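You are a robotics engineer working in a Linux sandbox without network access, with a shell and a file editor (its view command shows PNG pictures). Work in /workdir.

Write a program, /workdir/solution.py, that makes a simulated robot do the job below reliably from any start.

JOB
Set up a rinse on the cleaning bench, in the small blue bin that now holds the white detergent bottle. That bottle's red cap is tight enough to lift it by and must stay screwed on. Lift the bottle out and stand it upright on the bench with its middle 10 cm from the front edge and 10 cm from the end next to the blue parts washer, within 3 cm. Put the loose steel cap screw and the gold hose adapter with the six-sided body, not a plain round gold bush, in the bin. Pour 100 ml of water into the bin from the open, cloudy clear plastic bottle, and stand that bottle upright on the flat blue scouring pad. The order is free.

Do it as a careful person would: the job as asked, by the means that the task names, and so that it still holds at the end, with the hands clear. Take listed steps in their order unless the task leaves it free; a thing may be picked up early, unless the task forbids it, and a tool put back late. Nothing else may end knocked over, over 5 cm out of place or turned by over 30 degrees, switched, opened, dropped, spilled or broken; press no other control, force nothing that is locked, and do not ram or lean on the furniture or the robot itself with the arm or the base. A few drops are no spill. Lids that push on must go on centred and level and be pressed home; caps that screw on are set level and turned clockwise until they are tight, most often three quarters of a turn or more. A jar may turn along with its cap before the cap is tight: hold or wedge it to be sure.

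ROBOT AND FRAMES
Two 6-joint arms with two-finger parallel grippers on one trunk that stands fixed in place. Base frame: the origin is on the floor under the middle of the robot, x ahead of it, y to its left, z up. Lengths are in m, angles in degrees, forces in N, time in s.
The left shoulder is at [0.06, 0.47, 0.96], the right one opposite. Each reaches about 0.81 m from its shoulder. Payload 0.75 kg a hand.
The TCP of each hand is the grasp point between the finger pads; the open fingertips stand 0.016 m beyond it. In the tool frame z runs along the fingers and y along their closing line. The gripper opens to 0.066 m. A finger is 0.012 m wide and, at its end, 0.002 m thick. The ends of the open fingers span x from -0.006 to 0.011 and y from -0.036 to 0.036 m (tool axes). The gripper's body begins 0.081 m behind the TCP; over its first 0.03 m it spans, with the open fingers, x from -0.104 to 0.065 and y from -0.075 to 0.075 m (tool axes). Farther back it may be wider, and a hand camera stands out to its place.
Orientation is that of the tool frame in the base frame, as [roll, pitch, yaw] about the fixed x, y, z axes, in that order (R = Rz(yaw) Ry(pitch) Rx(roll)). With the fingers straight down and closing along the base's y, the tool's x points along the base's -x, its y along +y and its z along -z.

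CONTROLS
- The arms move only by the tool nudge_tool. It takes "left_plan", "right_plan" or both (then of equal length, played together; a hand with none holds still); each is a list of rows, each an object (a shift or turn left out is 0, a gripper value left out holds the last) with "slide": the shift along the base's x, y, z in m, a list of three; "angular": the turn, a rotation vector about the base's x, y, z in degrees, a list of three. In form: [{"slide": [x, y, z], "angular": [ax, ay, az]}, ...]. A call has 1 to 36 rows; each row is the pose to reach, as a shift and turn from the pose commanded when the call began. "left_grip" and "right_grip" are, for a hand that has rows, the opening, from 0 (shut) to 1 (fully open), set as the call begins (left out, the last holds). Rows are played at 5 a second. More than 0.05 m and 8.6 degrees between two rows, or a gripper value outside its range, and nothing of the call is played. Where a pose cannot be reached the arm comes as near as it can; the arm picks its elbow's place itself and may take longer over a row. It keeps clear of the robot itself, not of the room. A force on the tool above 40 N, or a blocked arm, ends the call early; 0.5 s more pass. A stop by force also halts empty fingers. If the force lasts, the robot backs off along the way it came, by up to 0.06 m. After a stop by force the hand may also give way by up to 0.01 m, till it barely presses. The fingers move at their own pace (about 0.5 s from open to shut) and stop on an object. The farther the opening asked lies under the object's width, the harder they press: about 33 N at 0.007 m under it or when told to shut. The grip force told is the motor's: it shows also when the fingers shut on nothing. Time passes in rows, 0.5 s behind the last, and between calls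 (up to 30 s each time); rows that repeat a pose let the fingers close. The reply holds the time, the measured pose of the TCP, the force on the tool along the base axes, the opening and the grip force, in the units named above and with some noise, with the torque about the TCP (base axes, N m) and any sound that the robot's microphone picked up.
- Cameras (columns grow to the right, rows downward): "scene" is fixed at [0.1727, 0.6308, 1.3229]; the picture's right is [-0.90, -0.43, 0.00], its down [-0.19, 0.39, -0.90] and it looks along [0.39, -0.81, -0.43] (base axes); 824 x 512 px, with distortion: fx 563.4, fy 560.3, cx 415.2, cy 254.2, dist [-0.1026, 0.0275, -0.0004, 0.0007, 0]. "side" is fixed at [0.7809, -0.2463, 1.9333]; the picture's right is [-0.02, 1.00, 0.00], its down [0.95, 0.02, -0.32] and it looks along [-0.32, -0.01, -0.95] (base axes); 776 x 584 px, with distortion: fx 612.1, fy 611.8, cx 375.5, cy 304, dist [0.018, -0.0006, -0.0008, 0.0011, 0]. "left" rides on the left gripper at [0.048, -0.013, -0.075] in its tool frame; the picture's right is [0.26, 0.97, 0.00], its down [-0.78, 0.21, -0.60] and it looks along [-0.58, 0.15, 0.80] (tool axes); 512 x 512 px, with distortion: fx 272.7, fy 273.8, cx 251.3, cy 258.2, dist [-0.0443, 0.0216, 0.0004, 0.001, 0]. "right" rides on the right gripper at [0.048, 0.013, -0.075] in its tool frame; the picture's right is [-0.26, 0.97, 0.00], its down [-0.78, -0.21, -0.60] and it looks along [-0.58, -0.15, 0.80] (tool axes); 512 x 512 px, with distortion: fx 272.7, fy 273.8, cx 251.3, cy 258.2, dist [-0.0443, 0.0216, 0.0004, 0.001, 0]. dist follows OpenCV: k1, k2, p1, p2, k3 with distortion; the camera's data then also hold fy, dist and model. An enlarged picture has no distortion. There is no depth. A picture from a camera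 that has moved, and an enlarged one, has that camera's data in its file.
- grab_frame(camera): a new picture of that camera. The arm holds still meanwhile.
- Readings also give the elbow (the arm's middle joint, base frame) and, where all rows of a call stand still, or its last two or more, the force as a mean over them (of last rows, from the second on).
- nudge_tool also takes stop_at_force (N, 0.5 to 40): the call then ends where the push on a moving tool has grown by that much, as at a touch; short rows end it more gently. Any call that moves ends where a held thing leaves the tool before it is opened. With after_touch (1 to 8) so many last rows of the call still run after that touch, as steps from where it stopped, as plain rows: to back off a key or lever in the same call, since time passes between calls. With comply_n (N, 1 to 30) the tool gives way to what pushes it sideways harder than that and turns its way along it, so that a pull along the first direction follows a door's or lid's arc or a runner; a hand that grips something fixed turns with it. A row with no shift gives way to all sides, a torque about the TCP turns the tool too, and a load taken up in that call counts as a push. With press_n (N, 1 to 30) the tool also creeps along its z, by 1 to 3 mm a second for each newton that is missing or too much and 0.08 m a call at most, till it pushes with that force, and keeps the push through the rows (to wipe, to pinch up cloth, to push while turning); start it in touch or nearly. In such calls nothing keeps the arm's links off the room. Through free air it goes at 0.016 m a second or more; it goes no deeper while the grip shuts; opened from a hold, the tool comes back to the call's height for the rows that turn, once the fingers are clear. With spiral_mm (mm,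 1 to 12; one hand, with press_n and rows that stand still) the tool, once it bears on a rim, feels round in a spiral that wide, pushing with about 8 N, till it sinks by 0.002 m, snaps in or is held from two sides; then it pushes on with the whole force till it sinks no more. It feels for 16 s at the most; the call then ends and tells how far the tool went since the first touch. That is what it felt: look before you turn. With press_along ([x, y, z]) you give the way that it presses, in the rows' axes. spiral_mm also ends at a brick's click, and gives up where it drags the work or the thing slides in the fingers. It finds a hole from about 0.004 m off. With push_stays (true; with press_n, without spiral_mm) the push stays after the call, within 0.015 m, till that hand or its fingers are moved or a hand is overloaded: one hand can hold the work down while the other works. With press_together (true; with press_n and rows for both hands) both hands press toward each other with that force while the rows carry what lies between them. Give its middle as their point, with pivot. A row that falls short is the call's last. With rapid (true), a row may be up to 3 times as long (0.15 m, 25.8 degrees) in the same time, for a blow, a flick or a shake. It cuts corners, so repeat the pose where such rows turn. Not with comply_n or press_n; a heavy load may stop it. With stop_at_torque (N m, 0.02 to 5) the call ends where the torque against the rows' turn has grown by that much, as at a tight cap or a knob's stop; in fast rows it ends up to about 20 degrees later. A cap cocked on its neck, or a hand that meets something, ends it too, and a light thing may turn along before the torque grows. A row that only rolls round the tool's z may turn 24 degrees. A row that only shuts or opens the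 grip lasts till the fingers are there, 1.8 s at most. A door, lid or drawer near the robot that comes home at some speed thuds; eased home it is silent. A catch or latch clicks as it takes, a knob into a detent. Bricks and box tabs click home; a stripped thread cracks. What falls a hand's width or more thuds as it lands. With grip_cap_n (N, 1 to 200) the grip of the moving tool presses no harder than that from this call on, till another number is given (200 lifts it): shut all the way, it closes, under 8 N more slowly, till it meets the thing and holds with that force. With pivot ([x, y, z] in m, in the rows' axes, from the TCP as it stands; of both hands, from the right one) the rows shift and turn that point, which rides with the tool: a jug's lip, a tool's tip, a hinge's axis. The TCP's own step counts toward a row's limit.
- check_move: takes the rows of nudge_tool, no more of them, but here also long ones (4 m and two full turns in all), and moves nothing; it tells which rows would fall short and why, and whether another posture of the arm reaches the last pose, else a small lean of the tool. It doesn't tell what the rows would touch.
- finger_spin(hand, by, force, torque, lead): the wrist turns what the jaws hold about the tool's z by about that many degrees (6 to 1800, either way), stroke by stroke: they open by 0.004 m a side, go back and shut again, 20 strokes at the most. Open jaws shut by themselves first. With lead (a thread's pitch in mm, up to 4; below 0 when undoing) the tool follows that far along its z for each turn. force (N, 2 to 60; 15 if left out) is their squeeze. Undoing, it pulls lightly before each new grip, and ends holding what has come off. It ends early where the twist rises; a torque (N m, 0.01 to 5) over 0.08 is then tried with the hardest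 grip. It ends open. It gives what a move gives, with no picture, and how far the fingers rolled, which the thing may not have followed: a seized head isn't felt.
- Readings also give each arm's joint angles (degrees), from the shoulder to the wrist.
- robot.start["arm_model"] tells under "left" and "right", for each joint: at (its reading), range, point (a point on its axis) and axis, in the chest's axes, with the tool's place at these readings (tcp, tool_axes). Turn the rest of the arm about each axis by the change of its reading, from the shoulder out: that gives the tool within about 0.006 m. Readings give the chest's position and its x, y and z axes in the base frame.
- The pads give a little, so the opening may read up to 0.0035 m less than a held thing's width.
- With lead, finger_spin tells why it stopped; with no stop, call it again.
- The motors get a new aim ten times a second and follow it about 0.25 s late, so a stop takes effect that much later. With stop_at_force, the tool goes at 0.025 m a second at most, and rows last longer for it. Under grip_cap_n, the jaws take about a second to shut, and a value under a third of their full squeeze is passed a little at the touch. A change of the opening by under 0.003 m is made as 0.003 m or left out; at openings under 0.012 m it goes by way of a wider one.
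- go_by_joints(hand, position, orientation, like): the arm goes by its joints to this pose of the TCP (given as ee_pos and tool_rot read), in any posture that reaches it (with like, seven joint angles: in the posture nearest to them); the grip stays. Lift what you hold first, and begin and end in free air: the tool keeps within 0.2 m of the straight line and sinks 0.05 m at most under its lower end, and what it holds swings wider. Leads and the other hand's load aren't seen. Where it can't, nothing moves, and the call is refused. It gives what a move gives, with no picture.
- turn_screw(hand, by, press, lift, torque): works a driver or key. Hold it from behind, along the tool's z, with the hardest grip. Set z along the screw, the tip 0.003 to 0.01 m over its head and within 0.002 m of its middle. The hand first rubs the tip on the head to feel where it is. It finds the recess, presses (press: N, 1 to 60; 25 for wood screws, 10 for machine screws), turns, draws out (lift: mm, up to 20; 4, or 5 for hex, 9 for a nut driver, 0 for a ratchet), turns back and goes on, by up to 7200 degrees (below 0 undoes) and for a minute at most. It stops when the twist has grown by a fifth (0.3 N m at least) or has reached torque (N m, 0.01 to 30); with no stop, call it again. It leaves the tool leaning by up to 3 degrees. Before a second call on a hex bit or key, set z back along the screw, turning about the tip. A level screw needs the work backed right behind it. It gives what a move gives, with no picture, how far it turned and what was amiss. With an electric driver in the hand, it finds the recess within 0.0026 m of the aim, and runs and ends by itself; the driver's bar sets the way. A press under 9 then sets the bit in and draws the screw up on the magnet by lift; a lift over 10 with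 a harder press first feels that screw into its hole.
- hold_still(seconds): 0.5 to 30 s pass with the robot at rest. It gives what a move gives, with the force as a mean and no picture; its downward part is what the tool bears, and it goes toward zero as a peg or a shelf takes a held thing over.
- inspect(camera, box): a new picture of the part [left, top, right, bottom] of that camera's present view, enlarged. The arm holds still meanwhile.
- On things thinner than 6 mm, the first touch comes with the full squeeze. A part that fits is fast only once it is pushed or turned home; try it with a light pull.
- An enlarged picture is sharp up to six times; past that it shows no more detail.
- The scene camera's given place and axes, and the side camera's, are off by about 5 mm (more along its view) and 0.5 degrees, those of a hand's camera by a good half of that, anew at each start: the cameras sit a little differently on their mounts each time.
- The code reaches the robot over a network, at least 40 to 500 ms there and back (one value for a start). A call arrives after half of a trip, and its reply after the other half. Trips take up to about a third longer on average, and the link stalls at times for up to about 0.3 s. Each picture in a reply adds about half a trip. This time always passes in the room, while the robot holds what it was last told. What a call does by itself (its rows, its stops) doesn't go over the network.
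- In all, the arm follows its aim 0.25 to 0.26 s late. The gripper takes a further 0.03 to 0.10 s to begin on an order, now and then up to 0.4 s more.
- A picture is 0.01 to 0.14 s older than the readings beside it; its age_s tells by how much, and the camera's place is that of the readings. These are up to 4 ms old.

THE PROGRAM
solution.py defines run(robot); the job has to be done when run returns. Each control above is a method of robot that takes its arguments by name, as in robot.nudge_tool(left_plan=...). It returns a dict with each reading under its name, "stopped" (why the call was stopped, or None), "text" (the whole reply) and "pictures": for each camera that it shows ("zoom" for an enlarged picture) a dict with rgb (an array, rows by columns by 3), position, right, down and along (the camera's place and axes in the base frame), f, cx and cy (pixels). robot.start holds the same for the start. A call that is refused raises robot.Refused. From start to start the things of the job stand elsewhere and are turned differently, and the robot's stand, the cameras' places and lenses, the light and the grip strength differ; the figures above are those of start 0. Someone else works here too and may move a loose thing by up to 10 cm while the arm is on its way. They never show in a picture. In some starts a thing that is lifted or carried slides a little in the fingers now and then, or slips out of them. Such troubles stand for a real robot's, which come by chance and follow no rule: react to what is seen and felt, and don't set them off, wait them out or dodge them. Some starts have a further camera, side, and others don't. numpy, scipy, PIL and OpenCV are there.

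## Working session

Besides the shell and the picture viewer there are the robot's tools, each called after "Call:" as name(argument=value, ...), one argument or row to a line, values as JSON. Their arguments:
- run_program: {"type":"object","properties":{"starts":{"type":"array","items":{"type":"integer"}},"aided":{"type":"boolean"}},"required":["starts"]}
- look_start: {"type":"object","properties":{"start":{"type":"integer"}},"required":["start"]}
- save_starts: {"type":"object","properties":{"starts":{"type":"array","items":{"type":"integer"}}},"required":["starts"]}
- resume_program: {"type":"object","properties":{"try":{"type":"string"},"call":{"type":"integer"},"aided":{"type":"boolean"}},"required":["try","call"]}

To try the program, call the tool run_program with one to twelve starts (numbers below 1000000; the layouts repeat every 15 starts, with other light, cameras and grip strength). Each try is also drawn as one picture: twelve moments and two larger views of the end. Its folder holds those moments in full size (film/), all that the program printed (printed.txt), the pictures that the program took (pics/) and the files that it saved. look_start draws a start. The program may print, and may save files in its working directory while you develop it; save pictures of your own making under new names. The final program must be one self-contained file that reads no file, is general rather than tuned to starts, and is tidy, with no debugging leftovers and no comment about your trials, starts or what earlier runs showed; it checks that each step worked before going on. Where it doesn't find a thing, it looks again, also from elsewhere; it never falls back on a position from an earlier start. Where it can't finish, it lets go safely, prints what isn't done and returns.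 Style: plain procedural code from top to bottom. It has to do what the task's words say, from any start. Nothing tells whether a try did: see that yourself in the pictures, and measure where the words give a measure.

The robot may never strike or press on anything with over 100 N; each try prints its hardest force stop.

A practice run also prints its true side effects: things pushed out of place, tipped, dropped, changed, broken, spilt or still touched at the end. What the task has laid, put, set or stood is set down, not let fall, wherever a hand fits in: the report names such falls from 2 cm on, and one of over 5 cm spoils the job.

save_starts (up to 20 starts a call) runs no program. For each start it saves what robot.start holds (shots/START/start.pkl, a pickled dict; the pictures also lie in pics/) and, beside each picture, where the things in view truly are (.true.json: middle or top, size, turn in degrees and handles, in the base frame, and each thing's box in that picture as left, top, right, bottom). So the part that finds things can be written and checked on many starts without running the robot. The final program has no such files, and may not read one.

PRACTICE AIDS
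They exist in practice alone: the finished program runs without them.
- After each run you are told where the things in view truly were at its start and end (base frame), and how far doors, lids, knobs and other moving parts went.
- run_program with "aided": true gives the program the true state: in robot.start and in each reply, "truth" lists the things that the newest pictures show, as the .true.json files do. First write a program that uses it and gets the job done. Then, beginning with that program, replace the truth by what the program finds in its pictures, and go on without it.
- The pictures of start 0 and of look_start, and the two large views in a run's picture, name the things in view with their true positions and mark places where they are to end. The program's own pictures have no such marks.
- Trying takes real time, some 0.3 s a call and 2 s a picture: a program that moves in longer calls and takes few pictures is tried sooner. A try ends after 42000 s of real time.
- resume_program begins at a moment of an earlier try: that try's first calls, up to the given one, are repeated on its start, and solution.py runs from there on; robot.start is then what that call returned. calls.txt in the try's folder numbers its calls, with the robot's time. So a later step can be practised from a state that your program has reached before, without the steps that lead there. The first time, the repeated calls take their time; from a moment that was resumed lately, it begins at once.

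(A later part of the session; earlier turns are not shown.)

```bash
cd /workdir; cat src/75_water.py src/90_run.py; cat dev/wraps.py dev/hook.py dev/log.sh dev/build.sh
```

```text
# ------------------------------------------------------------------ the water

WANTED = 100.0
MOUTH, NECK, BORE, BOTTOM = 0.142, 0.0262, 0.0385, 0.004
FLOW = 0.22e6      # ml/s for each square metre of the water's squared height over the lip
FORWARD = 22       # degrees by which the bottle tips the way that the fingers point, so that the water misses them
POURING_GRIP = (range(-55, -4, 5), [22], [180])  # the fingers' edges then lie level on the shoulder, and the neck holds firm


def drained(volume, angle, seconds):
    """What is left (ml) in the tipped bottle after each tenth of a second."""
    heads, z = np.linspace(0, 0.04, 81), np.arange(BOTTOM + 0.0005, MOUTH, 0.001)
    radius, angle = np.interp(z, [0.1085, 0.131], [BORE, NECK]), np.radians(angle)
    chord = np.clip(((heads[:, None] + (MOUTH - z) * np.cos(angle)) / np.sin(angle) - NECK) / radius, -1, 1)
    volumes = 1000 * (radius ** 2 * (np.arcsin(chord) + chord * np.sqrt(1 - chord ** 2) + np.pi / 2)).sum(1)
    left = [volume]
    for _ in range(int(10 * seconds)):
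        left.append(left[-1] - 0.1 * FLOW * np.interp(left[-1], volumes, heads) ** 2)
    return np.array(left)


def draining_angle(before, after, seconds):
    """The tilt at which the water sinks from one volume to another in this time."""
    angles = np.arange(50, 111, 0.25)
    return angles[np.argmin([abs(drained(before, angle, seconds)[-1] - after) + 1e-4 * abs(angle - 100) for angle in angles])]


def water_line(world, view):
    """The height of the water in the bottle, and how clearly its rim shows: darker below on the far wall, lighter on the near one."""
    now, thing = corrected(world, view), world["things"]["water bottle"]
    away = (thing["foot"] - now["position"]) @ thing["axes"]
    rim = ring(BORE, 0, 240) @ (thing["axes"] @ yawed(np.degrees(np.arctan2(away[1], away[0])) - 90)).T
    heights, lines = np.arange(0.085, BOTTOM + 0.002, -0.0002), []
    for slant in np.radians(np.arange(-3, 4)):
        lift = heights[:, None] - rim[:, 2] + slant * ring(BORE, 0, 240)[:, 0]
        wall = sample(blurred(now, 0.8), project(now, thing["foot"] + rim + lift[..., None] * thing["axes"][:, 2])).mean(-1)
        step = -cv2.Sobel(cv2.GaussianBlur(wall, (0, 0), 2), cv2.CV_32F, 0, 1, ksize=1)
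        edge = np.tanh(step / 0.004) + 0.1 * np.tanh(step / 0.03)
        far, near = edge[:, 18:103].mean(1), -edge[:, 138:223].mean(1)
        apart = np.abs(heights[:, None] + 0.001 - heights)
        both = far[:, None] + near - (apart / 0.005) ** 2
        first, second = np.unravel_index(both.argmax(), both.shape)
        lines.append((both.max(), (heights[first] + heights[second]) / 2))
    return max(lines)[::-1]


def gauge(job):
    """The water (ml) in the bottle that the right hand holds upright, read by the left hand's camera."""
    note_reply(job, job["robot"].hold_still(seconds=2))
    for tries in range(4):
        if tries or not job["watching"]:
            poses = outlooks(job, "left", place(job, "water bottle")["foot"] + 0.03 * UP, "water bottle")
            require(poses, "the left hand has no room to look at the water")
            travel(job, "left", poses[4 * tries % len(poses)])
            job["watching"] = True
        look(job, "left")
        thing = place(job, "water bottle")
        pixels = project(corrected(job["map"], job["view"]), placed(thing, lathe((0.045, -0.012), (0.045, 0.115))))
        middle, half = (pixels.min(0) + pixels.max(0)) / 2, np.ptp(pixels, axis=0).max() / 2
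        view = photograph(job, "left", np.clip(np.r_[middle - half, middle + half], 0, job["view"]["size"][0]).astype(int).tolist())
        world = fit(suppose(job["map"], "water bottle", thing["foot"], thing["axes"], [0.007, 0.007, 1.5, 1]), view, ["water bottle"], 32)
        height, clearness = water_line(world, view)
        if clearness > 1.1:
            return 1e6 * np.pi * BORE ** 2 * (height - BOTTOM)
    raise RuntimeError("the water's level cannot be read")


def pouring(job, way, angle):
    """The tool pose that tips the bottle to the right by the angle; the way is the lip's last place in the bin's frame and the yaw."""
    along, height, yaw = way
    spot = placed(place(job, "bin"), np.array([along, 0, height])) - 0.018 * level(yaw - 90)
    rise = max(np.cos(np.radians(angle)), 0)
    yaw += 20 * rise ** 2
    tipped = turn(np.radians(angle) * level(yaw))
    lip = tipped @ (NECK * level(yaw - 90) + MOUTH * UP)
    return holding(job, "right", spot + 0.11 * rise ** 1.5 * UP - lip, tipped @ yawed(yaw - FORWARD))


def best_pour(job):
    """The way of tipping the bottle over the bin with the most room, and low."""
    ways = list(itertools.product((-0.025, 0.0, 0.025), (0.12, 0.13, 0.14, 0.155), range(-42, 43, 6)))
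    paths = [[pouring(job, way, angle) for angle in range(0, 99, 14)] for way in ways]
    best, room = roomiest(rate_paths(job, "right", paths)[0], [8 * abs(along) + 10 * height for along, height, _ in ways])
    require(room > 0, "there is no room to pour")
    return ways[best]


def tip(job, way, angles, pace):
    require(nudge(job, "right", [pouring(job, way, angle) for angle in angles], pace), "the right arm was stopped while pouring")


def right_bottle(job, way):
    for _ in range(4):
        angle = tilt(place(job, "water bottle")["axes"])
        nudge(job, "right", [pouring(job, way, step) for step in np.linspace(angle, 0, 8)[1:]], 0.7 if angle > 20 else 0.3)
        if angle < 20:
            return


def pour_once(job, way, volume, amount, bias):
    """Tip the bottle till about this amount has run out. Returns the tilt and the time that the water runs.

    The bias is how much more the bottle pours, in degrees of tilt, than it should by its shape.
    """
    top = draining_angle(volume, volume - amount, 6) - bias
    brink = min(draining_angle(volume, volume - 0.01, 6) - bias - 9, 75)
    tip(job, way, np.linspace(0, brink - 8, 5)[1:], 0.7)
    for _ in range(3):
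        seen = look(job, "left") + look(job, "right")
        tip(job, way, [brink], 0.3)
        ready = "bin" in seen and np.linalg.norm((pouring(job, way, brink)[0] - tool(job, "right")[0]) * [1, 1, 0.6]) < 0.012
        if ready:
            break
    require(ready, "the bottle's lip does not get over the bin")
    tip(job, way, [top], 0.2)
    angle, began = tilt(place(job, "water bottle")["axes"]), job["readings"]["clock"] - 1.5
    seconds = np.sum(drained(volume, angle + bias, 12) > volume - amount) / 10
    note_reply(job, job["robot"].hold_still(seconds=float(max(seconds - 2, 0.5))))
    return angle, job["readings"]["clock"] - began + 0.5


def pour_water(job):
    """Pour in rounds, each smaller than the last, and read the bottle's level between them."""
    locate(job, ["water bottle", "bin"])
    require_free_bin(job)
    fetch(job, "right", "water bottle", lambda thing: best_grasp(job, "right", thing, ways=POURING_GRIP))
    for _ in range(2):
        way = best_pour(job)
        travel(job, "right", pouring(job, way, 0), 0.5)
        look(job, "right")
    settle(job, "right", pouring(job, way, 0), 0.012)
    job["watching"], bias = False, 0.0
    volume = gauge(job)
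    first = job.setdefault("water at first", volume)
    for _ in range(8):
        missing = WANTED - (first - volume)
        if missing < 4:
            break
        try:
            angle, seconds = pour_once(job, way, volume, missing if missing < 20 else min(0.75 * missing, 55), bias)
        finally:
            right_bottle(job, way)
        before, volume = volume, gauge(job)
        bias += 0.7 * np.clip(draining_angle(before, min(volume, before - 0.5), seconds) - angle - bias, -4, 4)
    job["poured"] = first - volume
    print(f"The bottle's level shows {job['poured']:.0f} ml poured.")


def pad_goal(job):
    return place(job, "pad")["foot"] + PAD_TOP * UP


def water_bottle_stands(job):
    return "pad" in job["map"]["things"] and stands_at(job, "water bottle", pad_goal)


def stand_water_bottle(job):
    """Stand the bottle on the pad; where the right hand cannot reach that, it leaves the bottle to the left one."""
    kind = "water bottle"
    rest(job, "left")
    if "right" in job["held"]:
        if "pad" in job["map"]["things"] and best_stance(job, "right", pad_goal(job))[1] > 0.015:
            set_down(job, "right", pad_goal)
            return
        thing = dict(place(job, kind), axes=np.eye(3))
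        spot = shared_spot(job, kind, [lambda spot: best_stance(job, "right", spot)[1],
                                       lambda spot: best_grasp(job, "left", dict(thing, foot=spot), pad_goal(job))[1]])
        set_down(job, "right", lambda job: spot)
        rest(job, "right")
    locate(job, [kind, "pad"])
    if not water_bottle_stands(job):
        fetch(job, "left", kind, lambda thing: best_grasp(job, "left", thing, pad_goal(job)))
        set_down(job, "left", pad_goal)


# ------------------------------------------------------------------ the job

# Each step: its words, how it is done, and how the map shows that it is done.
STEPS = [("stand the detergent bottle at its place", stand_detergent, detergent_stands),
         ("put the hose adapter in the bin", lambda job: stow(job, "adapter"), lambda job: "adapter" in job["stowed"]),
         ("put the cap screw in the bin", lambda job: stow(job, "screw"), lambda job: "screw" in job["stowed"]),
         ("pour 100 ml of water into the bin", pour_water, lambda job: job["poured"] > WANTED - 8),
         ("stand the water bottle on the pad", stand_water_bottle, water_bottle_stands)]


def attempt(job, action):
    """Do something; after a trouble, leave both hands empty and return that trouble."""
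    try:
        action(job)
    except (RuntimeError, job["robot"].Refused) as trouble:
        clear_hands(job)
        return str(trouble)


def run(robot):
    job = dict(robot=robot, readings=robot.start, map=empty_map(), held={}, stowed={}, surveys=0, poured=0.0,
               opening=dict(left=OPEN, right=OPEN))
    job["command"] = {hand: reading(job, hand) for hand in SHOULDER}
    for hand in SHOULDER:
        azimuth = bearing(hand, tool(job, hand)[0])
        move(job, hand, [polar(hand, step, *REST[hand][1:]) for step in np.linspace(azimuth, REST[hand][0], 4)])
    troubles = {}
    for _ in range(3):
        for words, action, done in STEPS:
            for _ in range(3):
                if not done(job):
                    troubles[words] = attempt(job, action)
        clear_hands(job)
        if not job["held"]:
            attempt(job, review)
        undone = [words for words, _, done in STEPS if not done(job)]
        if not undone:
            break
    for words in undone:
        print(f"Not done: {words} ({troubles.get(words) or 'it is not to be seen as it should be'}).")

DEV_WRAPS = dict(
    best_grasp=lambda r, job, h, t, *a, **k: '%s %s at %s room %.3f z %s x %s' % (h, t['kind'], t['foot'].round(2), r[1], r[0][:, 2].round(2), r[0][:, 0].round(2)) if t is job['map']['things'].get(t['kind']) else '',
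    best_drop=lambda r, job, h: '%s room %.3f z %s x %s' % (r[0][0].round(3), r[1], r[0][1][:, 2].round(2), r[0][1][:, 0].round(2)),
    best_pour=lambda r, job: str(r), shared_spot=lambda r, *a: str(r.round(3)), foreign_area=lambda r, *a: 'area %d' % r,
    water_line=lambda r, *a: 'height %.1f clear %.2f' % (1000 * r[0], r[1]), gauge=lambda r, job: '%.1f ml' % r,
    pour_once=lambda r, job, way, v, a, b: 'from %.1f want %.1f bias %.2f -> tilt %.2f for %.1f s' % (v, a, b, *r),
    lose=lambda r, job, k: 'LOST ' + k, attempt=lambda r, job, s: 'STEP ENDS ' + str(r))
_require = require
def require(condition, trouble):
    if not condition: dbg('TROUBLE', trouble); print('trouble:', trouble)
    _require(condition, trouble)


# ---- development hook (not part of the final program)
import pickle, time, os, traceback
np.set_printoptions(precision=4, suppress=True, linewidth=200)
DEV = dict(calls=[], job=None, marks=[])
_LOG = open('dev.txt', 'w')
def dbg(*a): print(len(DEV['calls']), *a, file=_LOG, flush=True)
def _rv(R): return Rotation.from_matrix(R).as_rotvec(degrees=True)
def _pack(x):
    if isinstance(x, dict): return {k: (('png', cv2.imencode('.png', v)[1]) if k == 'rgb' else _pack(v)) for k, v in x.items()}
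    return x
def _unpack(x):
    if isinstance(x, dict): return {k: (cv2.imdecode(v[1], 1) if k == 'rgb' else _unpack(v)) for k, v in x.items()}
    return x
_NAMES = {'detergent bottle': 'detergent', 'catch bottle': 'water bottle', 'parts bin': 'bin', 'scouring pad': 'pad', 'hose adapter': 'adapter', 'kit screw': 'screw'}
class Proxy:
    def __init__(s, robot, replay=None, upto=0):
        s.r, s.rep, s.upto = robot, replay, upto; s.start = _unpack(replay['start']) if replay else robot.start
        s.Refused = robot.Refused if robot else KeyError
    def __getattr__(s, name):
        def call(**kw):
            n = len(DEV['calls'])
            if n < s.upto:
                c = s.rep['calls'][n]
                if c[0] != name: raise SystemExit(f'replay differs at {n}: {c[0]} vs {name}')
                r = _unpack(c[2])
            elif s.r is None: raise SystemExit('end of replay')
            else: r = getattr(s.r, name)(**kw)
            DEV['calls'].append((name, kw, _pack(r)))
            for t in r.get('truth') or []:
                if t['name'] in _NAMES and 'centre' in t:
                    k = _NAMES[t['name']]; c = np.array(t['centre']); old = DEV.setdefault('true', {}).get(k); DEV['true'][k] = c
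                    held = DEV['job'] and k in [l['kind'] for l in DEV['job']['held'].values()]
                    if old is not None and np.linalg.norm(c - old) > 0.003 and not held and not DEV.setdefault('was', {}).get(k): dbg('TRUE MOVE', k, old, '->', c)
                    DEV.setdefault('was', {})[k] = held
                    if held:
                        h = [h for h, l in DEV['job']['held'].items() if l['kind'] == k][0]; p, R = tool(DEV['job'], h); th = DEV['job']['map']['things'][k]
                        dbg('true', k, 'in hand', ((c - p) @ R * 1000).round(0), 'foot z %.0f' % (1000 * t['foot_top_z'][0] - 820), 'map %.0f' % (1000 * th['foot'][2] - 820))
            if name not in ('grab_frame', 'inspect'):
                h = kw.get('hand') or ('left' if 'left_plan' in kw else 'right')
                extra = [l for l in r['text'].split('\n') if l.strip() and not l.startswith(('left', 'right', 'chest', 'clock'))]
                dbg(' ', h[0], name[:5], len(kw.get(h + '_plan', [])), {k: v for k, v in kw.items() if k.startswith('stop') or 'grip' in k} or '', 't%.0f' % r['clock'], np.round(r[h + '_ee_pos'], 4), 'q', np.round(r[h + '_joint angles']).astype(int)[[0, 1, 3, 4, 5, 6]], 'F', np.round(r[h + '_ft_force']), 'w', r[h + '_width'], r[h + '_finger_force'], r['stopped'] or '', ' '.join(extra)[:260])
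            return r
        return call
def _wrap(name, fmt):
    f = globals()[name]
    def g(*a, **k):
        t = time.process_time(); r = f(*a, **k); m = fmt(r, *a, **k)
        if m: dbg(name, m, '[%.1fs]' % (time.process_time() - t))
        return r
    globals()[name] = g
def _things(w, kinds=None): return ' '.join('%s(%.0f,%.0f,%.0f|%.0f|t%.0f)' % (k[:3], *(t['foot'] * 1000 - [0, 0, 820]), heading(t['axes']), np.degrees(np.arccos(np.clip(t['axes'][2, 2], -1, 1)))) for k, t in w['things'].items() if kinds is None or k in kinds)
def _track(r, world, view, *a):
    c = corrected(r[0], view); DEV['marks'].append((len(DEV['calls']), {k: c[k] for k in ('position', 'axes')}, r[0]['things'], r[1], r[2]))
    return '%s %s sup %s strain %.0f%s' % (view['camera'], _things(r[0], r[1]), [int(r[0]['things'][k]['support']) for k in r[1]], sum(r[0]['things'][k]['support'] for k in r[1]) * 2 - 2 * r[0]['merit'], ' MISSED ' + str(r[2]) if r[2] else '')
_wrap('track', _track)
_wrap('search', lambda r, w, v, k, *a: '%s views %d score %.2f %s' % (k, len(v), r[1], _things(r[0], [k])))
_wrap('route', lambda r, job, h, s, g, *a: '%s room %.3f via %s' % (h, r[1], [p.round(2).tolist() for p, _ in r[0]]))
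_wrap('settle', lambda r, job, h, p, *a: '%s err %s %s' % (r, ((tool(job, h)[0] - p[0]) * 1000).round(1), _rv(tool(job, h)[1] @ p[1].T).round(1)))
_wrap('fit_mount', lambda r, w, v, *a: '%s %s' % (v['camera'], (r['errors'][SLOTS[v['camera'] + ' camera']] * 1000).round(1)))
for _n, _f in globals().get('DEV_WRAPS', {}).items(): _wrap(_n, _f)
_note = note_reply
def note_reply(job, reply):
    DEV['job'] = job; _note(job, reply)
    for l in job['held'].values(): DEV.setdefault('was', {})[l['kind']] = True
_run = run
def run(robot, replay=None, upto=0):
    if robot is not None and os.path.exists('/workdir/dev/resume.txt'):
        a = open('/workdir/dev/resume.txt').read().split(); replay = pickle.load(open(f'/workdir/runs/{a[0]}/calls.pkl', 'rb')); upto = int(a[1])
    p = Proxy(robot, replay, upto)
    try: _run(p)
    except Exception:
        dbg(traceback.format_exc()); print(traceback.format_exc()[-900:])
    finally:
        if robot is not None: pickle.dump(dict(start=_pack(p.start), calls=DEV['calls'], marks=DEV['marks']), open('calls.pkl', 'wb'))
#!/bin/bash
# log.sh run : the main events of a try
cd /workdir; for d in runs/$1*; do echo "== $d"; grep -E "TROUBLE|TRUE MOVE|LOST|gauge|pour_once|best_pour|shared_spot|foreign|stopped in|heard|Error|settle False" $d/dev.txt | sed -e 's/ \[[0-9.]*s\]$//' -e 's/(the readings.*measured one//' | cut -c1-${W:-190}; done
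#!/bin/bash
# build.sh [extra files]: development build with the logging hook
cd /workdir; cat src/[0-9]*.py "$@" dev/hook.py > solution.py; python -m py_compile solution.py && wc -l solution.py; rm -rf __pycache__
```

```bash
cd /workdir; cp -r src old/src_019; cat dev/sub.py; cat dev/simall.sh; sed -n 1,200p dev/simk.py; grep -n "" runs/019_start3/dev.txt | sed -n '/^[0-9]*:12[6-9] /,/^[0-9]*:140 /p' | cut -c1-230
```

```text
def sub(path, a, b):
    path='/workdir/'+path; s=open(path).read(); assert s.count(a)==1, (path,a,s.count(a)); open(path,'w').write(s.replace(a,b))
#!/bin/bash
cd /workdir; (python dev/simk.py 1 2 3 4 5 6 7 "$@" > /tmp/a.txt 2>&1 &  python dev/simk.py 8 9 10 11 12 13 14 0 "$@" > /tmp/b.txt 2>&1; wait); cat /tmp/a.txt /tmp/b.txt | cut -c1-${W:-260} | awk '!s[$0]++'
# kinematic dry run of the planner on the true layouts: simk.py start [start...] [v] [jK]
exec(open('/workdir/dev/common.py').read())
VERB='v' in sys.argv
WID={'detergent':0.0372,'water bottle':0.0555,'adapter':0.02,'screw':0.011}
class Refused(Exception): pass
class Fake:
    Refused=Refused
    def __init__(s,start): s.start=start; s.r={k:v for k,v in start.items() if k!='pictures'}; s.log=[]; s.n=0; s.job=None; s.rows=0
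    def nudge_tool(s,**kw):
        h='left' if 'left_plan' in kw else 'right'; job=s.job; p,R=rtool(s.r,h); rows=kw[h+'_plan']; s.n+=1; s.rows+=len(rows)
        P=np.array([p+r['slide'] for r in rows]); A=np.array([turn(np.radians(r['angular']))@R for r in rows])
        PP=np.vstack([p[None],P]); AA=np.vstack([R[None],A])
        assert np.linalg.norm(np.diff(PP,axis=0),axis=1).max()<0.05 and Rotation.from_matrix(AA[1:]@AA[:-1].transpose(0,2,1)).magnitude().max()<np.radians(8.6) and len(rows)<=36
        if job and job['map']['things']:
            ign=[k for k,t in job['map']['things'].items() if k in GRIPS and np.linalg.norm(PP-t['foot']-UP*GRIPS[k]['height'],axis=1).min()<0.05]
            m,rad=arm_balls(job,h,P,A,job['opening'][h]); g=(gaps(m,obstacles(job,h,ign))-rad).min()
            q=postures(h,P,A)[2]; st=[f.name for f in __import__('traceback').extract_stack() if f.filename=='sol']
            s.log.append((g,stretch(h,P,A).max(),np.abs(np.diff(postures(h,PP,AA)[2],axis=0)).max(),h,job['held'].get(h,{}).get('kind'),'>'.join(st[2:-1]),P[-1].round(2)))
        s.r=dict(s.r,stopped=None,clock=s.r['clock']+0.2*len(rows)+0.8)
        s.r[h+'_ee_pos']=P[-1]; s.r[h+'_tool_rot']=Rotation.from_matrix(A[-1]).as_euler('xyz',degrees=True)
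        s.r[h+'_joint angles']=postures(h,P[-1:],A[-1:])[2][0]*np.resize([1 if h=='right' else -1,1],7)
        if h+'_grip' in kw: s.r[h+'_width']=max(kw[h+'_grip']*OPEN,WID[job['held'][h]['kind']] if h in job['held'] else 0)
        return s.r
    def hold_still(s,seconds): return s.r
def look(job,camera): return list(job['map']['things'])
def survey(job):
    for k,t in TRUTH.items():
        if k not in job['stowed'] and k not in job['map']['things']: job['map']=suppose(job['map'],k,t['foot'],t['axes'],[0.002,0.001,0.1,1])
    job['robot'].job=job; job['surveys']+=1; job['vol']=190
def review(job): pass
def foreign_area(*a): return 500
def gauge(job):
    if not job['watching']:
        poses=outlooks(job,'left',place(job,'water bottle')['foot']+0.03*UP,'water bottle'); require(poses,'no outlook'); travel(job,'left',poses[0]); job['watching']=True
    job['vol']-=50; return job['vol']+50
_take=take
def take(job,hand,kind,grasp):
    NOTES.append('%s:%s%s p%.0f r%.0f'%(hand[0],kind[:3],'-UNDER' if kind in BOTTLES and grasp[0][2,0]<0 else '',np.degrees(np.arcsin(-grasp[0][2,2]*0.99999)),1000*grasp[1])); return _take(job,hand,kind,grasp)
_ss=shared_spot
def shared_spot(*a):
    r=_ss(*a); NOTES.append('spot(%.0f,%.0f)'%(100*r[0],100*r[1])); return r
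_req=require
def require(c,t):
    if not c: NOTES.append('TROUBLE '+t)
    _req(c,t)
_route=route
def route(job,hand,start,goal,ignore=()):
    r=_route(job,hand,start,goal,ignore)
    if VERB and r[1]<0.005: print_('   route',hand,'%.3f'%r[1],why(job,hand,[start]+r[0],ignore),'\n      start',why(job,hand,[start],ignore),'\n      goal ',why(job,hand,[goal],ignore))
    return r
_bs=best_stance
def best_stance(job,hand,foot):
    r=_bs(job,hand,foot)
    if VERB and r[1]<0.005 and sys._getframe(1).f_code.co_name=='set_down': print_('   stance',hand,'%.3f'%r[1],why(job,hand,[shifted(r[0],0.05*UP),r[0],backed(r[0],0.09)]))
    return r
_bd=best_drop
def best_drop(job,hand):
    r=_bd(job,hand); NOTES.append('drop p%.0f t%.0f r%.0f'%(np.degrees(np.arcsin(-r[0][1][2,2]*0.99999)),tilt(r[0][1]@job['held'][hand]['axes']),1000*r[1])) if 'drop' not in NOTES[-1] else 0
    if VERB and r[1]<0.005: print_('   drop',why(job,hand,[backed(r[0],0.1),r[0]]))
    return r
_bp=best_pour
def best_pour(job):
    w=_bp(job); NOTES.append('pour %s r%.0f'%(w,1000*rate_paths(job,'right',[[pouring(job,w,a) for a in range(0,99,14)]])[0][0])) if 'pour' not in NOTES[-1] else 0
    return w
def why(job,hand,path,ignore=()):
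    points,axes=trace(hand,path,0.02,8) if len(path)>1 else (path[0][0][None],path[0][1][None])
    middles, radii = arm_balls(job, hand, points, axes, job["opening"][hand])
    g=gaps(middles, obstacles(job, hand, ignore)) - radii
    _, wrists, joints = postures(hand, points, axes)
    k=np.unravel_index(g.argmin(),g.shape)
    return 'gap %.3f (pose %d/%d ball %d) q6 %.0f..%.0f q5 %.0f..%.0f q7 %.0f..%.0f reach %.3f'%(g.min(),k[0],len(g),k[1],joints[:,5].min(),joints[:,5].max(),joints[:,4].min(),joints[:,4].max(),joints[:,6].min(),joints[:,6].max(),stretch(hand,points,axes).max())
def jiggle(T,seed):
    rng=np.random.default_rng(seed); k=rng.choice(['adapter','screw','water bottle','pad','bin'])
    for _ in range(200):
        d=level(rng.uniform(0,360))*rng.uniform(0.04,0.1); t=dict(T[k],foot=T[k]['foot']+d); loc=t['foot']-T['bench']['foot']
        B=[b for o in T.values() if o['kind']!=k and not(k=='bin' and o['kind']=='detergent') for b in blocks(o)]+[block([-0.075,-0.05,0],[0.075,0.05,0.02],o['foot'],o['axes']) for o in T.values() if o['kind'] in('bin','pad') and o['kind']!=k]
        pts=placed(t,np.vstack([p for p,_ in SHAPES[k]['solids']])); pts[:,2]=BENCH+0.01; l=pts-T['bench']['foot']
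        if gaps(pts,B).min()>0.01 and l[:,0].min()>0.005 and l[:,1].max()<-0.005 and l[:,0].max()<(0.46 if k=='pad' else 0.35) and np.linalg.norm(pts[:,:2]-T['bench']['foot'][:2]-[0.1,-0.1],axis=1).min()>0.045:
            T[k]=t
            if k=='bin': T['detergent']=dict(T['detergent'],foot=T['detergent']['foot']+d)
            return '%s->(%.0f,%.0f)'%(k,*(t['foot'][:2]*100))
J=[int(a[1:]) for a in sys.argv[1:] if a[0]=='j']
for i in [int(a) for a in sys.argv[1:] if a.isdigit()]:
    s,TRUTH=shot(i); NOTES=[jiggle(TRUTH,100*J[0]+i) or ''] if J else []; R=Fake(s); t0=time.time()
    out=[]; print_=print; print=lambda *a: out.append(a[0]); run(R); print=print_
    L=R.log; g=min(L,key=lambda e:e[0]); st=max(L,key=lambda e:e[1]); dq=max(L,key=lambda e:e[2])
    print(i,' '.join(NOTES),[o for o in out if 'poured' not in o] or '','| calls',R.n,'t %.0f cpu %.0f'%(R.r['clock'],time.time()-t0))
    print('    gap %.0f %s %s | stretch %.3f %s %s | dq %.0f %s'%(1000*g[0],g[3][0],g[5][-40:],st[1],st[3][0],st[5][-40:],dq[2],dq[5][-30:]),flush=True)
    if 'vv' in sys.argv:
        for e in L: print('      %.0f %.3f %.0f'%(1000*e[0],e[1],e[2]),*e[3:])
221:126   r nudge 3 {'right_grip': 1.0} t240 [ 0.3111 -0.3431  1.1681] q [ 26 -24  95   2  90   0] F [-0.  2. -8.] w 0.066 0.2  stops so far: 3, the hardest at 53 N
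222:126 attempt STEP ENDS the fingers do not get to the screw [2.3s]
223:126 best_grasp right water bottle at [0.46 0.02 0.82] room 0.043 z [ 0.8   0.47 -0.37] x [0.32 0.19 0.93] [0.0s]
224:126 best_grasp right water bottle at [0.46 0.02 0.82] room 0.043 z [ 0.8   0.47 -0.37] x [0.32 0.19 0.93] [0.0s]
225:126 route right room 0.056 via [[0.36, -0.31, 1.11], [0.4, -0.2, 1.08], [0.37, -0.03, 1.02]] [0.6s]
226:127   r nudge 33  t248 [ 0.377  -0.0387  1.0163] q [ 65  10 107 -85  31 -78] F [ -6. -13.   0.] w 0.066 0.0  stops so far: 3, the hardest at 53 N
227:128   r nudge 3 {'right_grip': 1.0} t249 [ 0.3769 -0.0382  1.0165] q [ 65  10 107 -85  31 -78] F [ -7. -12.   1.] w 0.066 0.1  stops so far: 3, the hardest at 53 N
228:129 track right det(394,156,1|45|t0) bin(502,-111,1|-0|t0) pad(577,138,-0|170|t0) ben(293,252,-2|-0|t0) wat(463,20,1|-1|t0) scr(351,-77,-1|79|t0) sup [22, 12, 26, 25, 62, 17] strain 6 [0.5s]
229:130   r nudge 4  t251 [ 0.4058 -0.0179  0.9911] q [ 63  18 103 -97  30 -67] F [ -8. -12.   2.] w 0.066 0.0  stops so far: 3, the hardest at 53 N
230:130 settle True err [-3.8  2.4 -0.3] [-0.3  0.1  0.8] [0.0s]
231:131 track right det(393,156,1|45|t0) bin(502,-111,1|-0|t0) pad(577,138,-0|170|t0) ben(293,252,-2|-0|t0) wat(463,20,1|-1|t0) scr(351,-77,-1|79|t0) sup [8, 12, 22, 17, 54, 24] strain 1 [0.1s]
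232:132   r nudge 3  t252 [ 0.434  -0.0042  0.9702] q [ 60  24  98 -99  29 -65] F [ -8. -13.   4.] w 0.066 0.0  stops so far: 3, the hardest at 53 N
233:132 settle True err [-0.9  1.8 -1.5] [-0.2  0.3  0.1] [0.0s]
234:133 track right det(394,156,1|45|t0) bin(502,-111,1|-0|t0) pad(577,138,-0|170|t0) ben(293,252,-2|-0|t0) wat(463,20,1|-1|t0) sup [5, 12, 19, 17, 52] strain 1 [0.3s]
235:134   r nudge 3  t254 [0.4633 0.0104 0.949 ] q [  58   31   91 -103   27  -63] F [-10. -11.   4.] w 0.066 0.1  stops so far: 3, the hardest at 53 N
236:134 settle True err [ 0.1 -0.2 -0.5] [ 0.3 -0.1  0. ] [0.0s]
237:135 track right bin(502,-111,1|-0|t0) pad(577,138,-0|170|t0) ben(293,251,-2|-0|t0) wat(463,20,1|-1|t0) sup [20, 12, 15, 51] strain 3 [0.3s]
238:135 settle True err [ 0.8 -0.2 -1.2] [ 0.3 -0.  -0. ] [0.0s]
239:136 true water bottle in hand [-58.  -3.  30.] foot z 0 map 1
240:136   r nudge 3 {'right_grip': 0.0} t256 [0.4653 0.0105 0.9515] q [  58   31   91 -103   27  -63] F [ -8. -14.   4.] w 0.0588 22.2  stops so far: 3, the hardest at 53 N
241:137 true water bottle in hand [-61.  -4.  29.] foot z 0 map 3
242:137   r nudge 3 {'right_grip': 0.0} t257 [0.4654 0.0107 0.9515] q [  58   31   91 -103   27  -63] F [ -8. -13.   3.] w 0.0588 21.9  stops so far: 3, the hardest at 53 N
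243:138 true water bottle in hand [-70.  13.   6.] foot z 0 map 3
244:138   r nudge 5  t260 [0.4659 0.0142 0.9845] q [ 58  28  87 -85  27 -82] F [-1. -5. -1.] w 0.0 17.6 stopped in row 5 (right hand): the held thing left the tool; the commanded pose is now the measured one stops so far: 3, the h
245:138 TROUBLE the right hand has lost its load
246:138 lose LOST water bottle [0.0s]
247:139   r nudge 3 {'right_grip': 1.0} t262 [0.4658 0.014  0.9841] q [ 58  28  87 -85  27 -83] F [ 0. -0. -1.] w 0.066 0.2  stops so far: 3, the hardest at 53 N
248:139 route right room 0.044 via [[0.45, -0.17, 1.05], [0.38, -0.3, 1.1], [0.3, -0.36, 1.17]] [0.6s]
249:140   r nudge 32  t270 [ 0.3091 -0.3481  1.1635] q [ 25 -23  94   2  92   0] F [ 1.  2. -7.] w 0.066 0.1  stops so far: 3, the hardest at 53 N
```

```bash
cd /workdir; grep -E "right_grip': 0.0|left_grip': 0.0" runs/01[6-9]*/dev.txt | cut -c1-170; grep -n "" runs/019_start3/dev.txt | sed -n '250,285p' | cut -c1-200
```

```text
runs/016_start0/dev.txt:27   r nudge 3 {'right_grip': 0.0} t69 [ 0.5587 -0.1474  1.0289] q [  40   18  100 -114   25  119] F [-8. -7. -0.] w 0.0371 33.0  
runs/016_start0/dev.txt:28   r nudge 3 {'right_grip': 0.0} t70 [ 0.5588 -0.1473  1.0289] q [  40   18  100 -114   25  119] F [-9. -6.  1.] w 0.0371 33.1  
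runs/016_start0/dev.txt:61   r nudge 3 {'right_grip': 0.0} t130 [ 0.5102 -0.0177  0.9679] q [  52   31   93 -127   27  133] F [-9. -8.  5.] w 0.0553 32.4  
runs/016_start0/dev.txt:62   r nudge 3 {'right_grip': 0.0} t132 [ 0.5104 -0.0176  0.9679] q [  52   31   93 -127   27  133] F [-9. -8.  3.] w 0.0553 32.2  
runs/017_start0/dev.txt:27   r nudge 3 {'right_grip': 0.0} t70 [ 0.559  -0.1475  1.0285] q [  40   18  100 -114   25  119] F [-8. -6.  1.] w 0.0369 33.8  
runs/017_start0/dev.txt:28   r nudge 3 {'right_grip': 0.0} t71 [ 0.5591 -0.1474  1.0285] q [  40   18  100 -114   25  119] F [-8. -7.  1.] w 0.0369 33.1  
runs/017_start0/dev.txt:62   r nudge 3 {'right_grip': 0.0} t138 [ 0.5106 -0.0184  0.9614] q [  52   31   91 -116   24  -59] F [-7. -4.  4.] w 0.0558 32.2  
runs/017_start0/dev.txt:63   r nudge 3 {'right_grip': 0.0} t139 [ 0.5107 -0.0184  0.9614] q [  52   31   91 -116   24  -59] F [-6. -4.  3.] w 0.0558 32.4  
runs/018_start0/dev.txt:27   r nudge 3 {'right_grip': 0.0} t72 [ 0.5585 -0.1459  1.0238] q [  42   20  101 -117   33  -54] F [-8. -7.  0.] w 0.0361 33.0  
runs/018_start0/dev.txt:28   r nudge 3 {'right_grip': 0.0} t74 [ 0.5586 -0.1458  1.0238] q [  42   20  100 -117   33  -54] F [-9. -6.  1.] w 0.0361 33.2  
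runs/018_start0/dev.txt:61   r nudge 3 {'right_grip': 0.0} t148 [ 0.4131 -0.147   0.8503] q [  48   32   86  -14   62 -111] F [-5. -6. -0.] w 0.0198 32.4  
runs/018_start0/dev.txt:62   r nudge 3 {'right_grip': 0.0} t149 [ 0.4132 -0.1468  0.8506] q [  48   32   86  -14   62 -111] F [-3. -5.  1.] w 0.0198 33.5  
runs/018_start0/dev.txt:86   r nudge 3 {'right_grip': 0.0} t190 [ 0.3648 -0.1156  0.8357] q [ 50  33  86  -3  63 -45] F [ 0. -1.  7.] w 0.0105 33.3  
runs/018_start0/dev.txt:87   r nudge 3 {'right_grip': 0.0} t192 [ 0.3648 -0.1156  0.8357] q [ 50  33  86  -3  63 -45] F [-0. -0.  8.] w 0.0105 33.1  
runs/018_start0/dev.txt:129   r nudge 3 {'right_grip': 0.0} t260 [ 0.508  -0.0228  0.9618] q [  53   31   90 -106   29  -65] F [ 7.  9. -1.] w 0.0556 33.6  
runs/018_start0/dev.txt:130   r nudge 3 {'right_grip': 0.0} t261 [ 0.5079 -0.0229  0.9618] q [  53   31   90 -106   29  -65] F [ 6.  9. -1.] w 0.0556 32.7  
runs/018_start0/dev.txt:225   l nudge 3 {'left_grip': 0.0} t482 [ 0.6095 -0.005   0.9613] q [ 32  53  48  70  38 100] F [ 6. -6. -5.] w 0.0546 32.8  
runs/018_start0/dev.txt:226   l nudge 3 {'left_grip': 0.0} t483 [ 0.6096 -0.005   0.9616] q [ 32  53  48  70  38 100] F [ 7. -5. -5.] w 0.0546 32.6  
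runs/019_start0/dev.txt:29   r nudge 3 {'right_grip': 0.0} t74 [ 0.5585 -0.1437  1.024 ] q [  38   18  104 -141   24  -37] F [-8. -4.  2.] w 0.036 32.8  
runs/019_start0/dev.txt:30   r nudge 3 {'right_grip': 0.0} t75 [ 0.5585 -0.1437  1.024 ] q [  38   18  104 -141   24  -37] F [-7. -3.  3.] w 0.036 33.2  
runs/019_start0/dev.txt:59   r nudge 3 {'right_grip': 0.0} t139 [ 0.4126 -0.1472  0.8466] q [  48   31   88  -14   59 -110] F [-1.  1.  7.] w 0.0261 32.6  
runs/019_start0/dev.txt:60   r nudge 3 {'right_grip': 0.0} t141 [ 0.4127 -0.1472  0.8466] q [  48   31   88  -14   59 -110] F [-0.  1.  8.] w 0.0261 32.6  
runs/019_start0/dev.txt:85   r nudge 3 {'right_grip': 0.0} t191 [ 0.3626 -0.1142  0.8362] q [ 49  28  96   2  50 -54] F [-6. -6.  6.] w 0.0105 33.3  
runs/019_start0/dev.txt:86   r nudge 3 {'right_grip': 0.0} t192 [ 0.3627 -0.1142  0.8362] q [ 49  28  96   2  50 -54] F [-5. -6.  5.] w 0.0105 33.0  
runs/019_start0/dev.txt:112   r nudge 3 {'right_grip': 0.0} t245 [ 0.5103 -0.0196  0.9619] q [  53   32   89 -105   29  -65] F [-6. -6.  2.] w 0.0555 33.5  
runs/019_start0/dev.txt:113   r nudge 3 {'right_grip': 0.0} t246 [ 0.5104 -0.0195  0.9619] q [  53   32   89 -105   29  -66] F [-7. -6.  3.] w 0.0555 32.9  
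runs/019_start0/dev.txt:185   r nudge 3 {'right_grip': 0.0} t426 [ 0.5697 -0.0216  0.9571] q [  45   38   73  -55   17 -124] F [-7. -6.  4.] w 0.0546 32.3  
runs/019_start0/dev.txt:186   r nudge 3 {'right_grip': 0.0} t428 [ 0.5698 -0.0215  0.957 ] q [  45   38   73  -55   17 -124] F [-6. -6.  4.] w 0.0546 32.4  
runs/019_start0/dev.txt:216   l nudge 3 {'left_grip': 0.0} t492 [ 0.4085 -0.0216  0.9628] q [ 68  31  83 -70  46  98] F [-7. 14.  1.] w 0.0549 32.2  
runs/019_start0/dev.txt:217   l nudge 3 {'left_grip': 0.0} t494 [ 0.4086 -0.0217  0.9628] q [ 68  31  83 -70  46  98] F [-7. 13.  2.] w 0.0549 32.7  
runs/019_start3/dev.txt:27   r nudge 3 {'right_grip': 0.0} t72 [ 0.5104 -0.1169  1.0107] q [  48   17  105 -114   32  -52] F [-5. -5.  3.] w 0.0356 22.6  
runs/019_start3/dev.txt:28   r nudge 3 {'right_grip': 0.0} t73 [ 0.5106 -0.1169  1.0107] q [  48   17  105 -114   32  -52] F [-6. -6.  3.] w 0.0356 23.1  
runs/019_start3/dev.txt:59   r nudge 3 {'right_grip': 0.0} t138 [0.3201 0.102  0.8498] q [65 40 79  2 21 -1] F [ -5. -14.   2.] w 0.026 22.9  
runs/019_start3/dev.txt:60   r nudge 3 {'right_grip': 0.0} t140 [0.3201 0.1022 0.8498] q [65 40 79  2 21 -1] F [ -5. -13.   3.] w 0.026 23.8  
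runs/019_start3/dev.txt:136   r nudge 3 {'right_grip': 0.0} t256 [0.4653 0.0105 0.9515] q [  58   31   91 -103   27  -63] F [ -8. -14.   4.] w 0.0588 22.2  stops so far: 
runs/019_start3/dev.txt:137   r nudge 3 {'right_grip': 0.0} t257 [0.4654 0.0107 0.9515] q [  58   31   91 -103   27  -63] F [ -8. -13.   3.] w 0.0588 21.9  stops so far: 
runs/019_start3/dev.txt:165   r nudge 3 {'right_grip': 0.0} t307 [ 0.4534 -0.0142  0.9539] q [  58   27   98 -107   28  -58] F [-4. -5.  2.] w 0.0552 22.1  stops so far: 
runs/019_start3/dev.txt:166   r nudge 3 {'right_grip': 0.0} t308 [ 0.4534 -0.0142  0.9539] q [  58   27   98 -107   28  -58] F [-5. -5.  3.] w 0.0552 22.3  stops so far: 
runs/019_start3/dev.txt:239   l nudge 3 {'left_grip': 0.0} t462 [0.3471 0.0519 0.9656] q [ 74  20 101 -72  58 113] F [ 1. -3.  6.] w 0.0544 22.6  stops so far: 3, the har
runs/019_start3/dev.txt:240   l nudge 3 {'left_grip': 0.0} t463 [0.3471 0.0518 0.9656] q [ 74  20 101 -72  58 113] F [ 0. -4.  6.] w 0.0544 23.3  stops so far: 3, the har
250:140 attempt STEP ENDS the right hand has lost its load [2.6s]
251:141   r nudge 6  t271 [ 0.3916 -0.2261  1.1687] q [36 -4 78  2 81  0] F [-10.  -8. -11.] w 0.066 0.0  stops so far: 3, the hardest at 53 N
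252:143   r nudge 5  t273 [ 0.4069 -0.1103  1.1151] q [45 15 62  2 82  0] F [-12. -15. -11.] w 0.066 0.0  stops so far: 3, the hardest at 53 N
253:145   r nudge 7  t275 [ 0.4637 -0.1712  1.1057] q [36 24 48  2 97  0] F [-20. -14. -15.] w 0.066 0.0  stops so far: 3, the hardest at 53 N
254:147   r nudge 10  t278 [ 0.3097 -0.3472  1.169 ] q [ 25 -23  94   2  92   0] F [9. 6. 8.] w 0.066 0.1  stops so far: 3, the hardest at 53 N
255:148   l nudge 6  t280 [0.2759 0.1762 1.1668] q [ 53 -18  94   2  71   1] F [-8.  8. -9.] w 0.066 0.0  stops so far: 3, the hardest at 53 N
256:150   l nudge 5  t281 [0.2402 0.1954 1.1209] q [ 56 -10  90   1  92   2] F [ -6.  11. -12.] w 0.066 0.0  stops so far: 3, the hardest at 53 N
257:152   l nudge 6  t283 [0.3344 0.0924 1.1162] q [54 -2 90  2 55  2] F [-9. 10. -8.] w 0.066 0.0  stops so far: 3, the hardest at 53 N
258:154   l nudge 9  t286 [0.1314 0.2068 1.1654] q [ 74 -25  96   1  91   2] F [ 2. -2. -7.] w 0.066 0.1  stops so far: 3, the hardest at 53 N
259:154 track right bin(502,-112,1|-0|t0) ben(293,251,-2|-0|t0) sup [43, 5] strain 2 MISSED ['detergent', 'pad'] [0.9s]
260:154 track right det(394,156,1|44|t0) bin(502,-112,1|-0|t0) pad(577,138,-0|170|t0) ben(293,252,-2|-0|t0) sup [16, 35, 23, 12] strain 5 [0.1s]
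261:154 track right bin(501,-112,1|-0|t0) sup [45] strain 1 [0.1s]
262:154 track left det(394,156,1|44|t0) bin(502,-111,1|-0|t0) pad(577,138,-0|170|t0) ben(293,252,-2|-0|t0) scr(351,-77,-1|79|t0) sup [39, 32, 25, 27, 5] strain 5 [0.1s]
263:154 track left det(394,155,1|44|t0) bin(502,-111,1|-0|t0) ben(293,252,-2|-0|t0) sup [30, 30, 33] strain -15 [0.1s]
264:154 track left det(394,155,1|44|t0) bin(502,-111,1|-0|t0) pad(577,138,-0|170|t0) scr(350,-77,-1|79|t0) sup [16, 31, 16, 9] strain -7 [0.4s]
265:154 search water bottle views 6 score 2.53 wat(453,-5,1|0|t0) [2.4s]
266:154 search water bottle views 6 score 0.09 wat(600,112,9|-0|t0) [0.4s]
267:155 track scene det(394,155,1|43|t0) bin(503,-110,1|-0|t0) pad(577,138,-0|170|t0) wat(453,-5,1|0|t0) sup [40, 15, 47, 40] strain 6 MISSED ['bench'] [0.1s]
268:155 best_grasp right water bottle at [ 0.45 -0.    0.82] room 0.051 z [ 0.8   0.46 -0.37] x [0.33 0.19 0.93] [0.0s]
269:155 best_grasp right water bottle at [ 0.45 -0.    0.82] room 0.051 z [ 0.8   0.46 -0.37] x [0.33 0.19 0.93] [0.0s]
270:155 route right room 0.055 via [[0.35, -0.33, 1.11], [0.39, -0.22, 1.09], [0.36, -0.06, 1.02]] [0.6s]
271:156   r nudge 33  t298 [ 0.3632 -0.068   1.0154] q [ 66   6 116 -95  34 -66] F [ -5. -13.   1.] w 0.066 0.1  stops so far: 3, the hardest at 53 N
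272:157   r nudge 3 {'right_grip': 1.0} t299 [ 0.3633 -0.0669  1.0155] q [ 66   6 116 -95  34 -66] F [ -6. -12.   0.] w 0.066 0.1  stops so far: 3, the hardest at 53 N
273:158 track right det(394,155,1|43|t0) bin(502,-111,1|-0|t0) pad(577,138,-0|170|t0) ben(293,252,-2|-0|t0) scr(351,-76,-1|79|t0) wat(453,-5,0|0|t0) sup [22, 16, 26, 25, 15, 62] strain 6 [1.5s]
274:159   r nudge 4  t302 [ 0.3938 -0.0441  0.9908] q [  63   14  110 -100   32  -62] F [ -9. -12.   2.] w 0.066 0.0  stops so far: 3, the hardest at 53 N
275:159 settle True err [-4.   2.2 -1.4] [-0.3 -0.1  0.5] [0.0s]
276:160 track right det(394,155,1|43|t0) bin(502,-111,1|-0|t0) pad(577,138,-0|170|t0) ben(293,252,-2|-0|t0) scr(352,-77,-1|79|t0) wat(453,-5,1|-0|t0) sup [8, 14, 26, 20, 23, 55] strain 3 [0.1s]
277:161   r nudge 3  t304 [ 0.4244 -0.0325  0.9719] q [  60   20  105 -104   30  -59] F [ -8. -11.   3.] w 0.066 0.1  stops so far: 3, the hardest at 53 N
278:161 settle True err [ 1.3 -0.2 -0.7] [-0.1  0.1  0. ] [0.0s]
279:162 track right det(394,155,1|43|t0) bin(502,-111,1|-0|t0) pad(577,138,-0|170|t0) ben(293,251,-2|-0|t0) scr(352,-76,-1|79|t0) wat(453,-6,1|0|t0) sup [5, 13, 24, 18, 22, 60] strain 3 [0.2s]
280:163   r nudge 3  t305 [ 0.4517 -0.0155  0.951 ] q [  58   27   98 -106   28  -58] F [-10. -11.   3.] w 0.066 0.1  stops so far: 3, the hardest at 53 N
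281:163 settle True err [-0.   0.7  0.5] [-0.1  0.3  0.1] [0.0s]
282:164 track right bin(502,-112,0|-0|t0) pad(577,138,-1|170|t0) ben(294,251,-2|-0|t0) wat(452,-6,1|0|t0) sup [26, 21, 18, 59] strain 3 [0.3s]
283:164 settle True err [ 0.2  1.1 -0.1] [-0.2  0.2 -0.1] [0.0s]
284:165 true water bottle in hand [-59.  -2.  30.] foot z 0 map 1
285:165   r nudge 3 {'right_grip': 0.0} t307 [ 0.4534 -0.0142  0.9539] q [  58   27   98 -107   28  -58] F [-4. -5.  2.] w 0.0552 22.1  stops so far: 3, the hardest at 53 N
```

```bash
cd /workdir; cat dev/v.py; grep fit_mount runs/019*/dev.txt; python dev/v.py 019_start3 135 164 H700 C2
```

```text
# v.py run call [call...] : overlays of the tracked map on the pictures of these calls
exec(open('/workdir/dev/common.py').read())
a=sys.argv[1:]; raw='raw' in a; a=[x for x in a if x!='raw']; H=440; cols=3
for x in list(a):
    if x.startswith('H'): H=int(x[1:]); a.remove(x)
    elif x.startswith('C'): cols=int(x[1:]); a.remove(x)
D=pickle.load(open(glob.glob(f'/workdir/runs/{a[0]}*')[0]+'/calls.pkl','rb')); ims=[]
for n in map(int,a[1:]):
    name,kw,r=D['calls'][n-1]; pic=dict(list(r['pictures'].values())[0]); pic['rgb']=cv2.imdecode(pic['rgb'][1],1)
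    v=view_of(pic); im=pic['rgb'].copy(); M=[m for m in D['marks'] if m[0]==n]
    if M and not raw:
        _,c,things,conf,miss=M[-1]; v=dict(v,**c); v.pop('free',None); im=cv2.resize(im,None,fx=1.5,fy=1.5)
        for k,t in things.items():
            if (t['foot']+0.1*UP-v['position'])@v['axes'][:,2]>0: draw(v,[t],im,(0,255,0) if k in conf else (255,0,0) if k in miss else (255,0,255),1.5)
    if pic['down'][2]>0: im=np.ascontiguousarray(im[::-1,::-1])
    cv2.putText(im,f'{n} {kw["camera"]}',(5,25),0,0.8,(255,255,0),2); ims.append(im)
sheet(ims,cols,H)
runs/019_start0/dev.txt:9 fit_mount right [ 0.6  0.7 -1.2 -1.1  0.1  1.3] [0.0s]
runs/019_start0/dev.txt:16 fit_mount left [-0.6 -1.   3.7  1.   0.8  1.2] [0.0s]
runs/019_start3/dev.txt:9 fit_mount right [ 0.7 -0.3 -1.  -1.2  0.2  3.1] [0.0s]
runs/019_start3/dev.txt:16 fit_mount left [-0.1 -0.1  1.5  1.2 -0.  -1.5] [0.0s]
```

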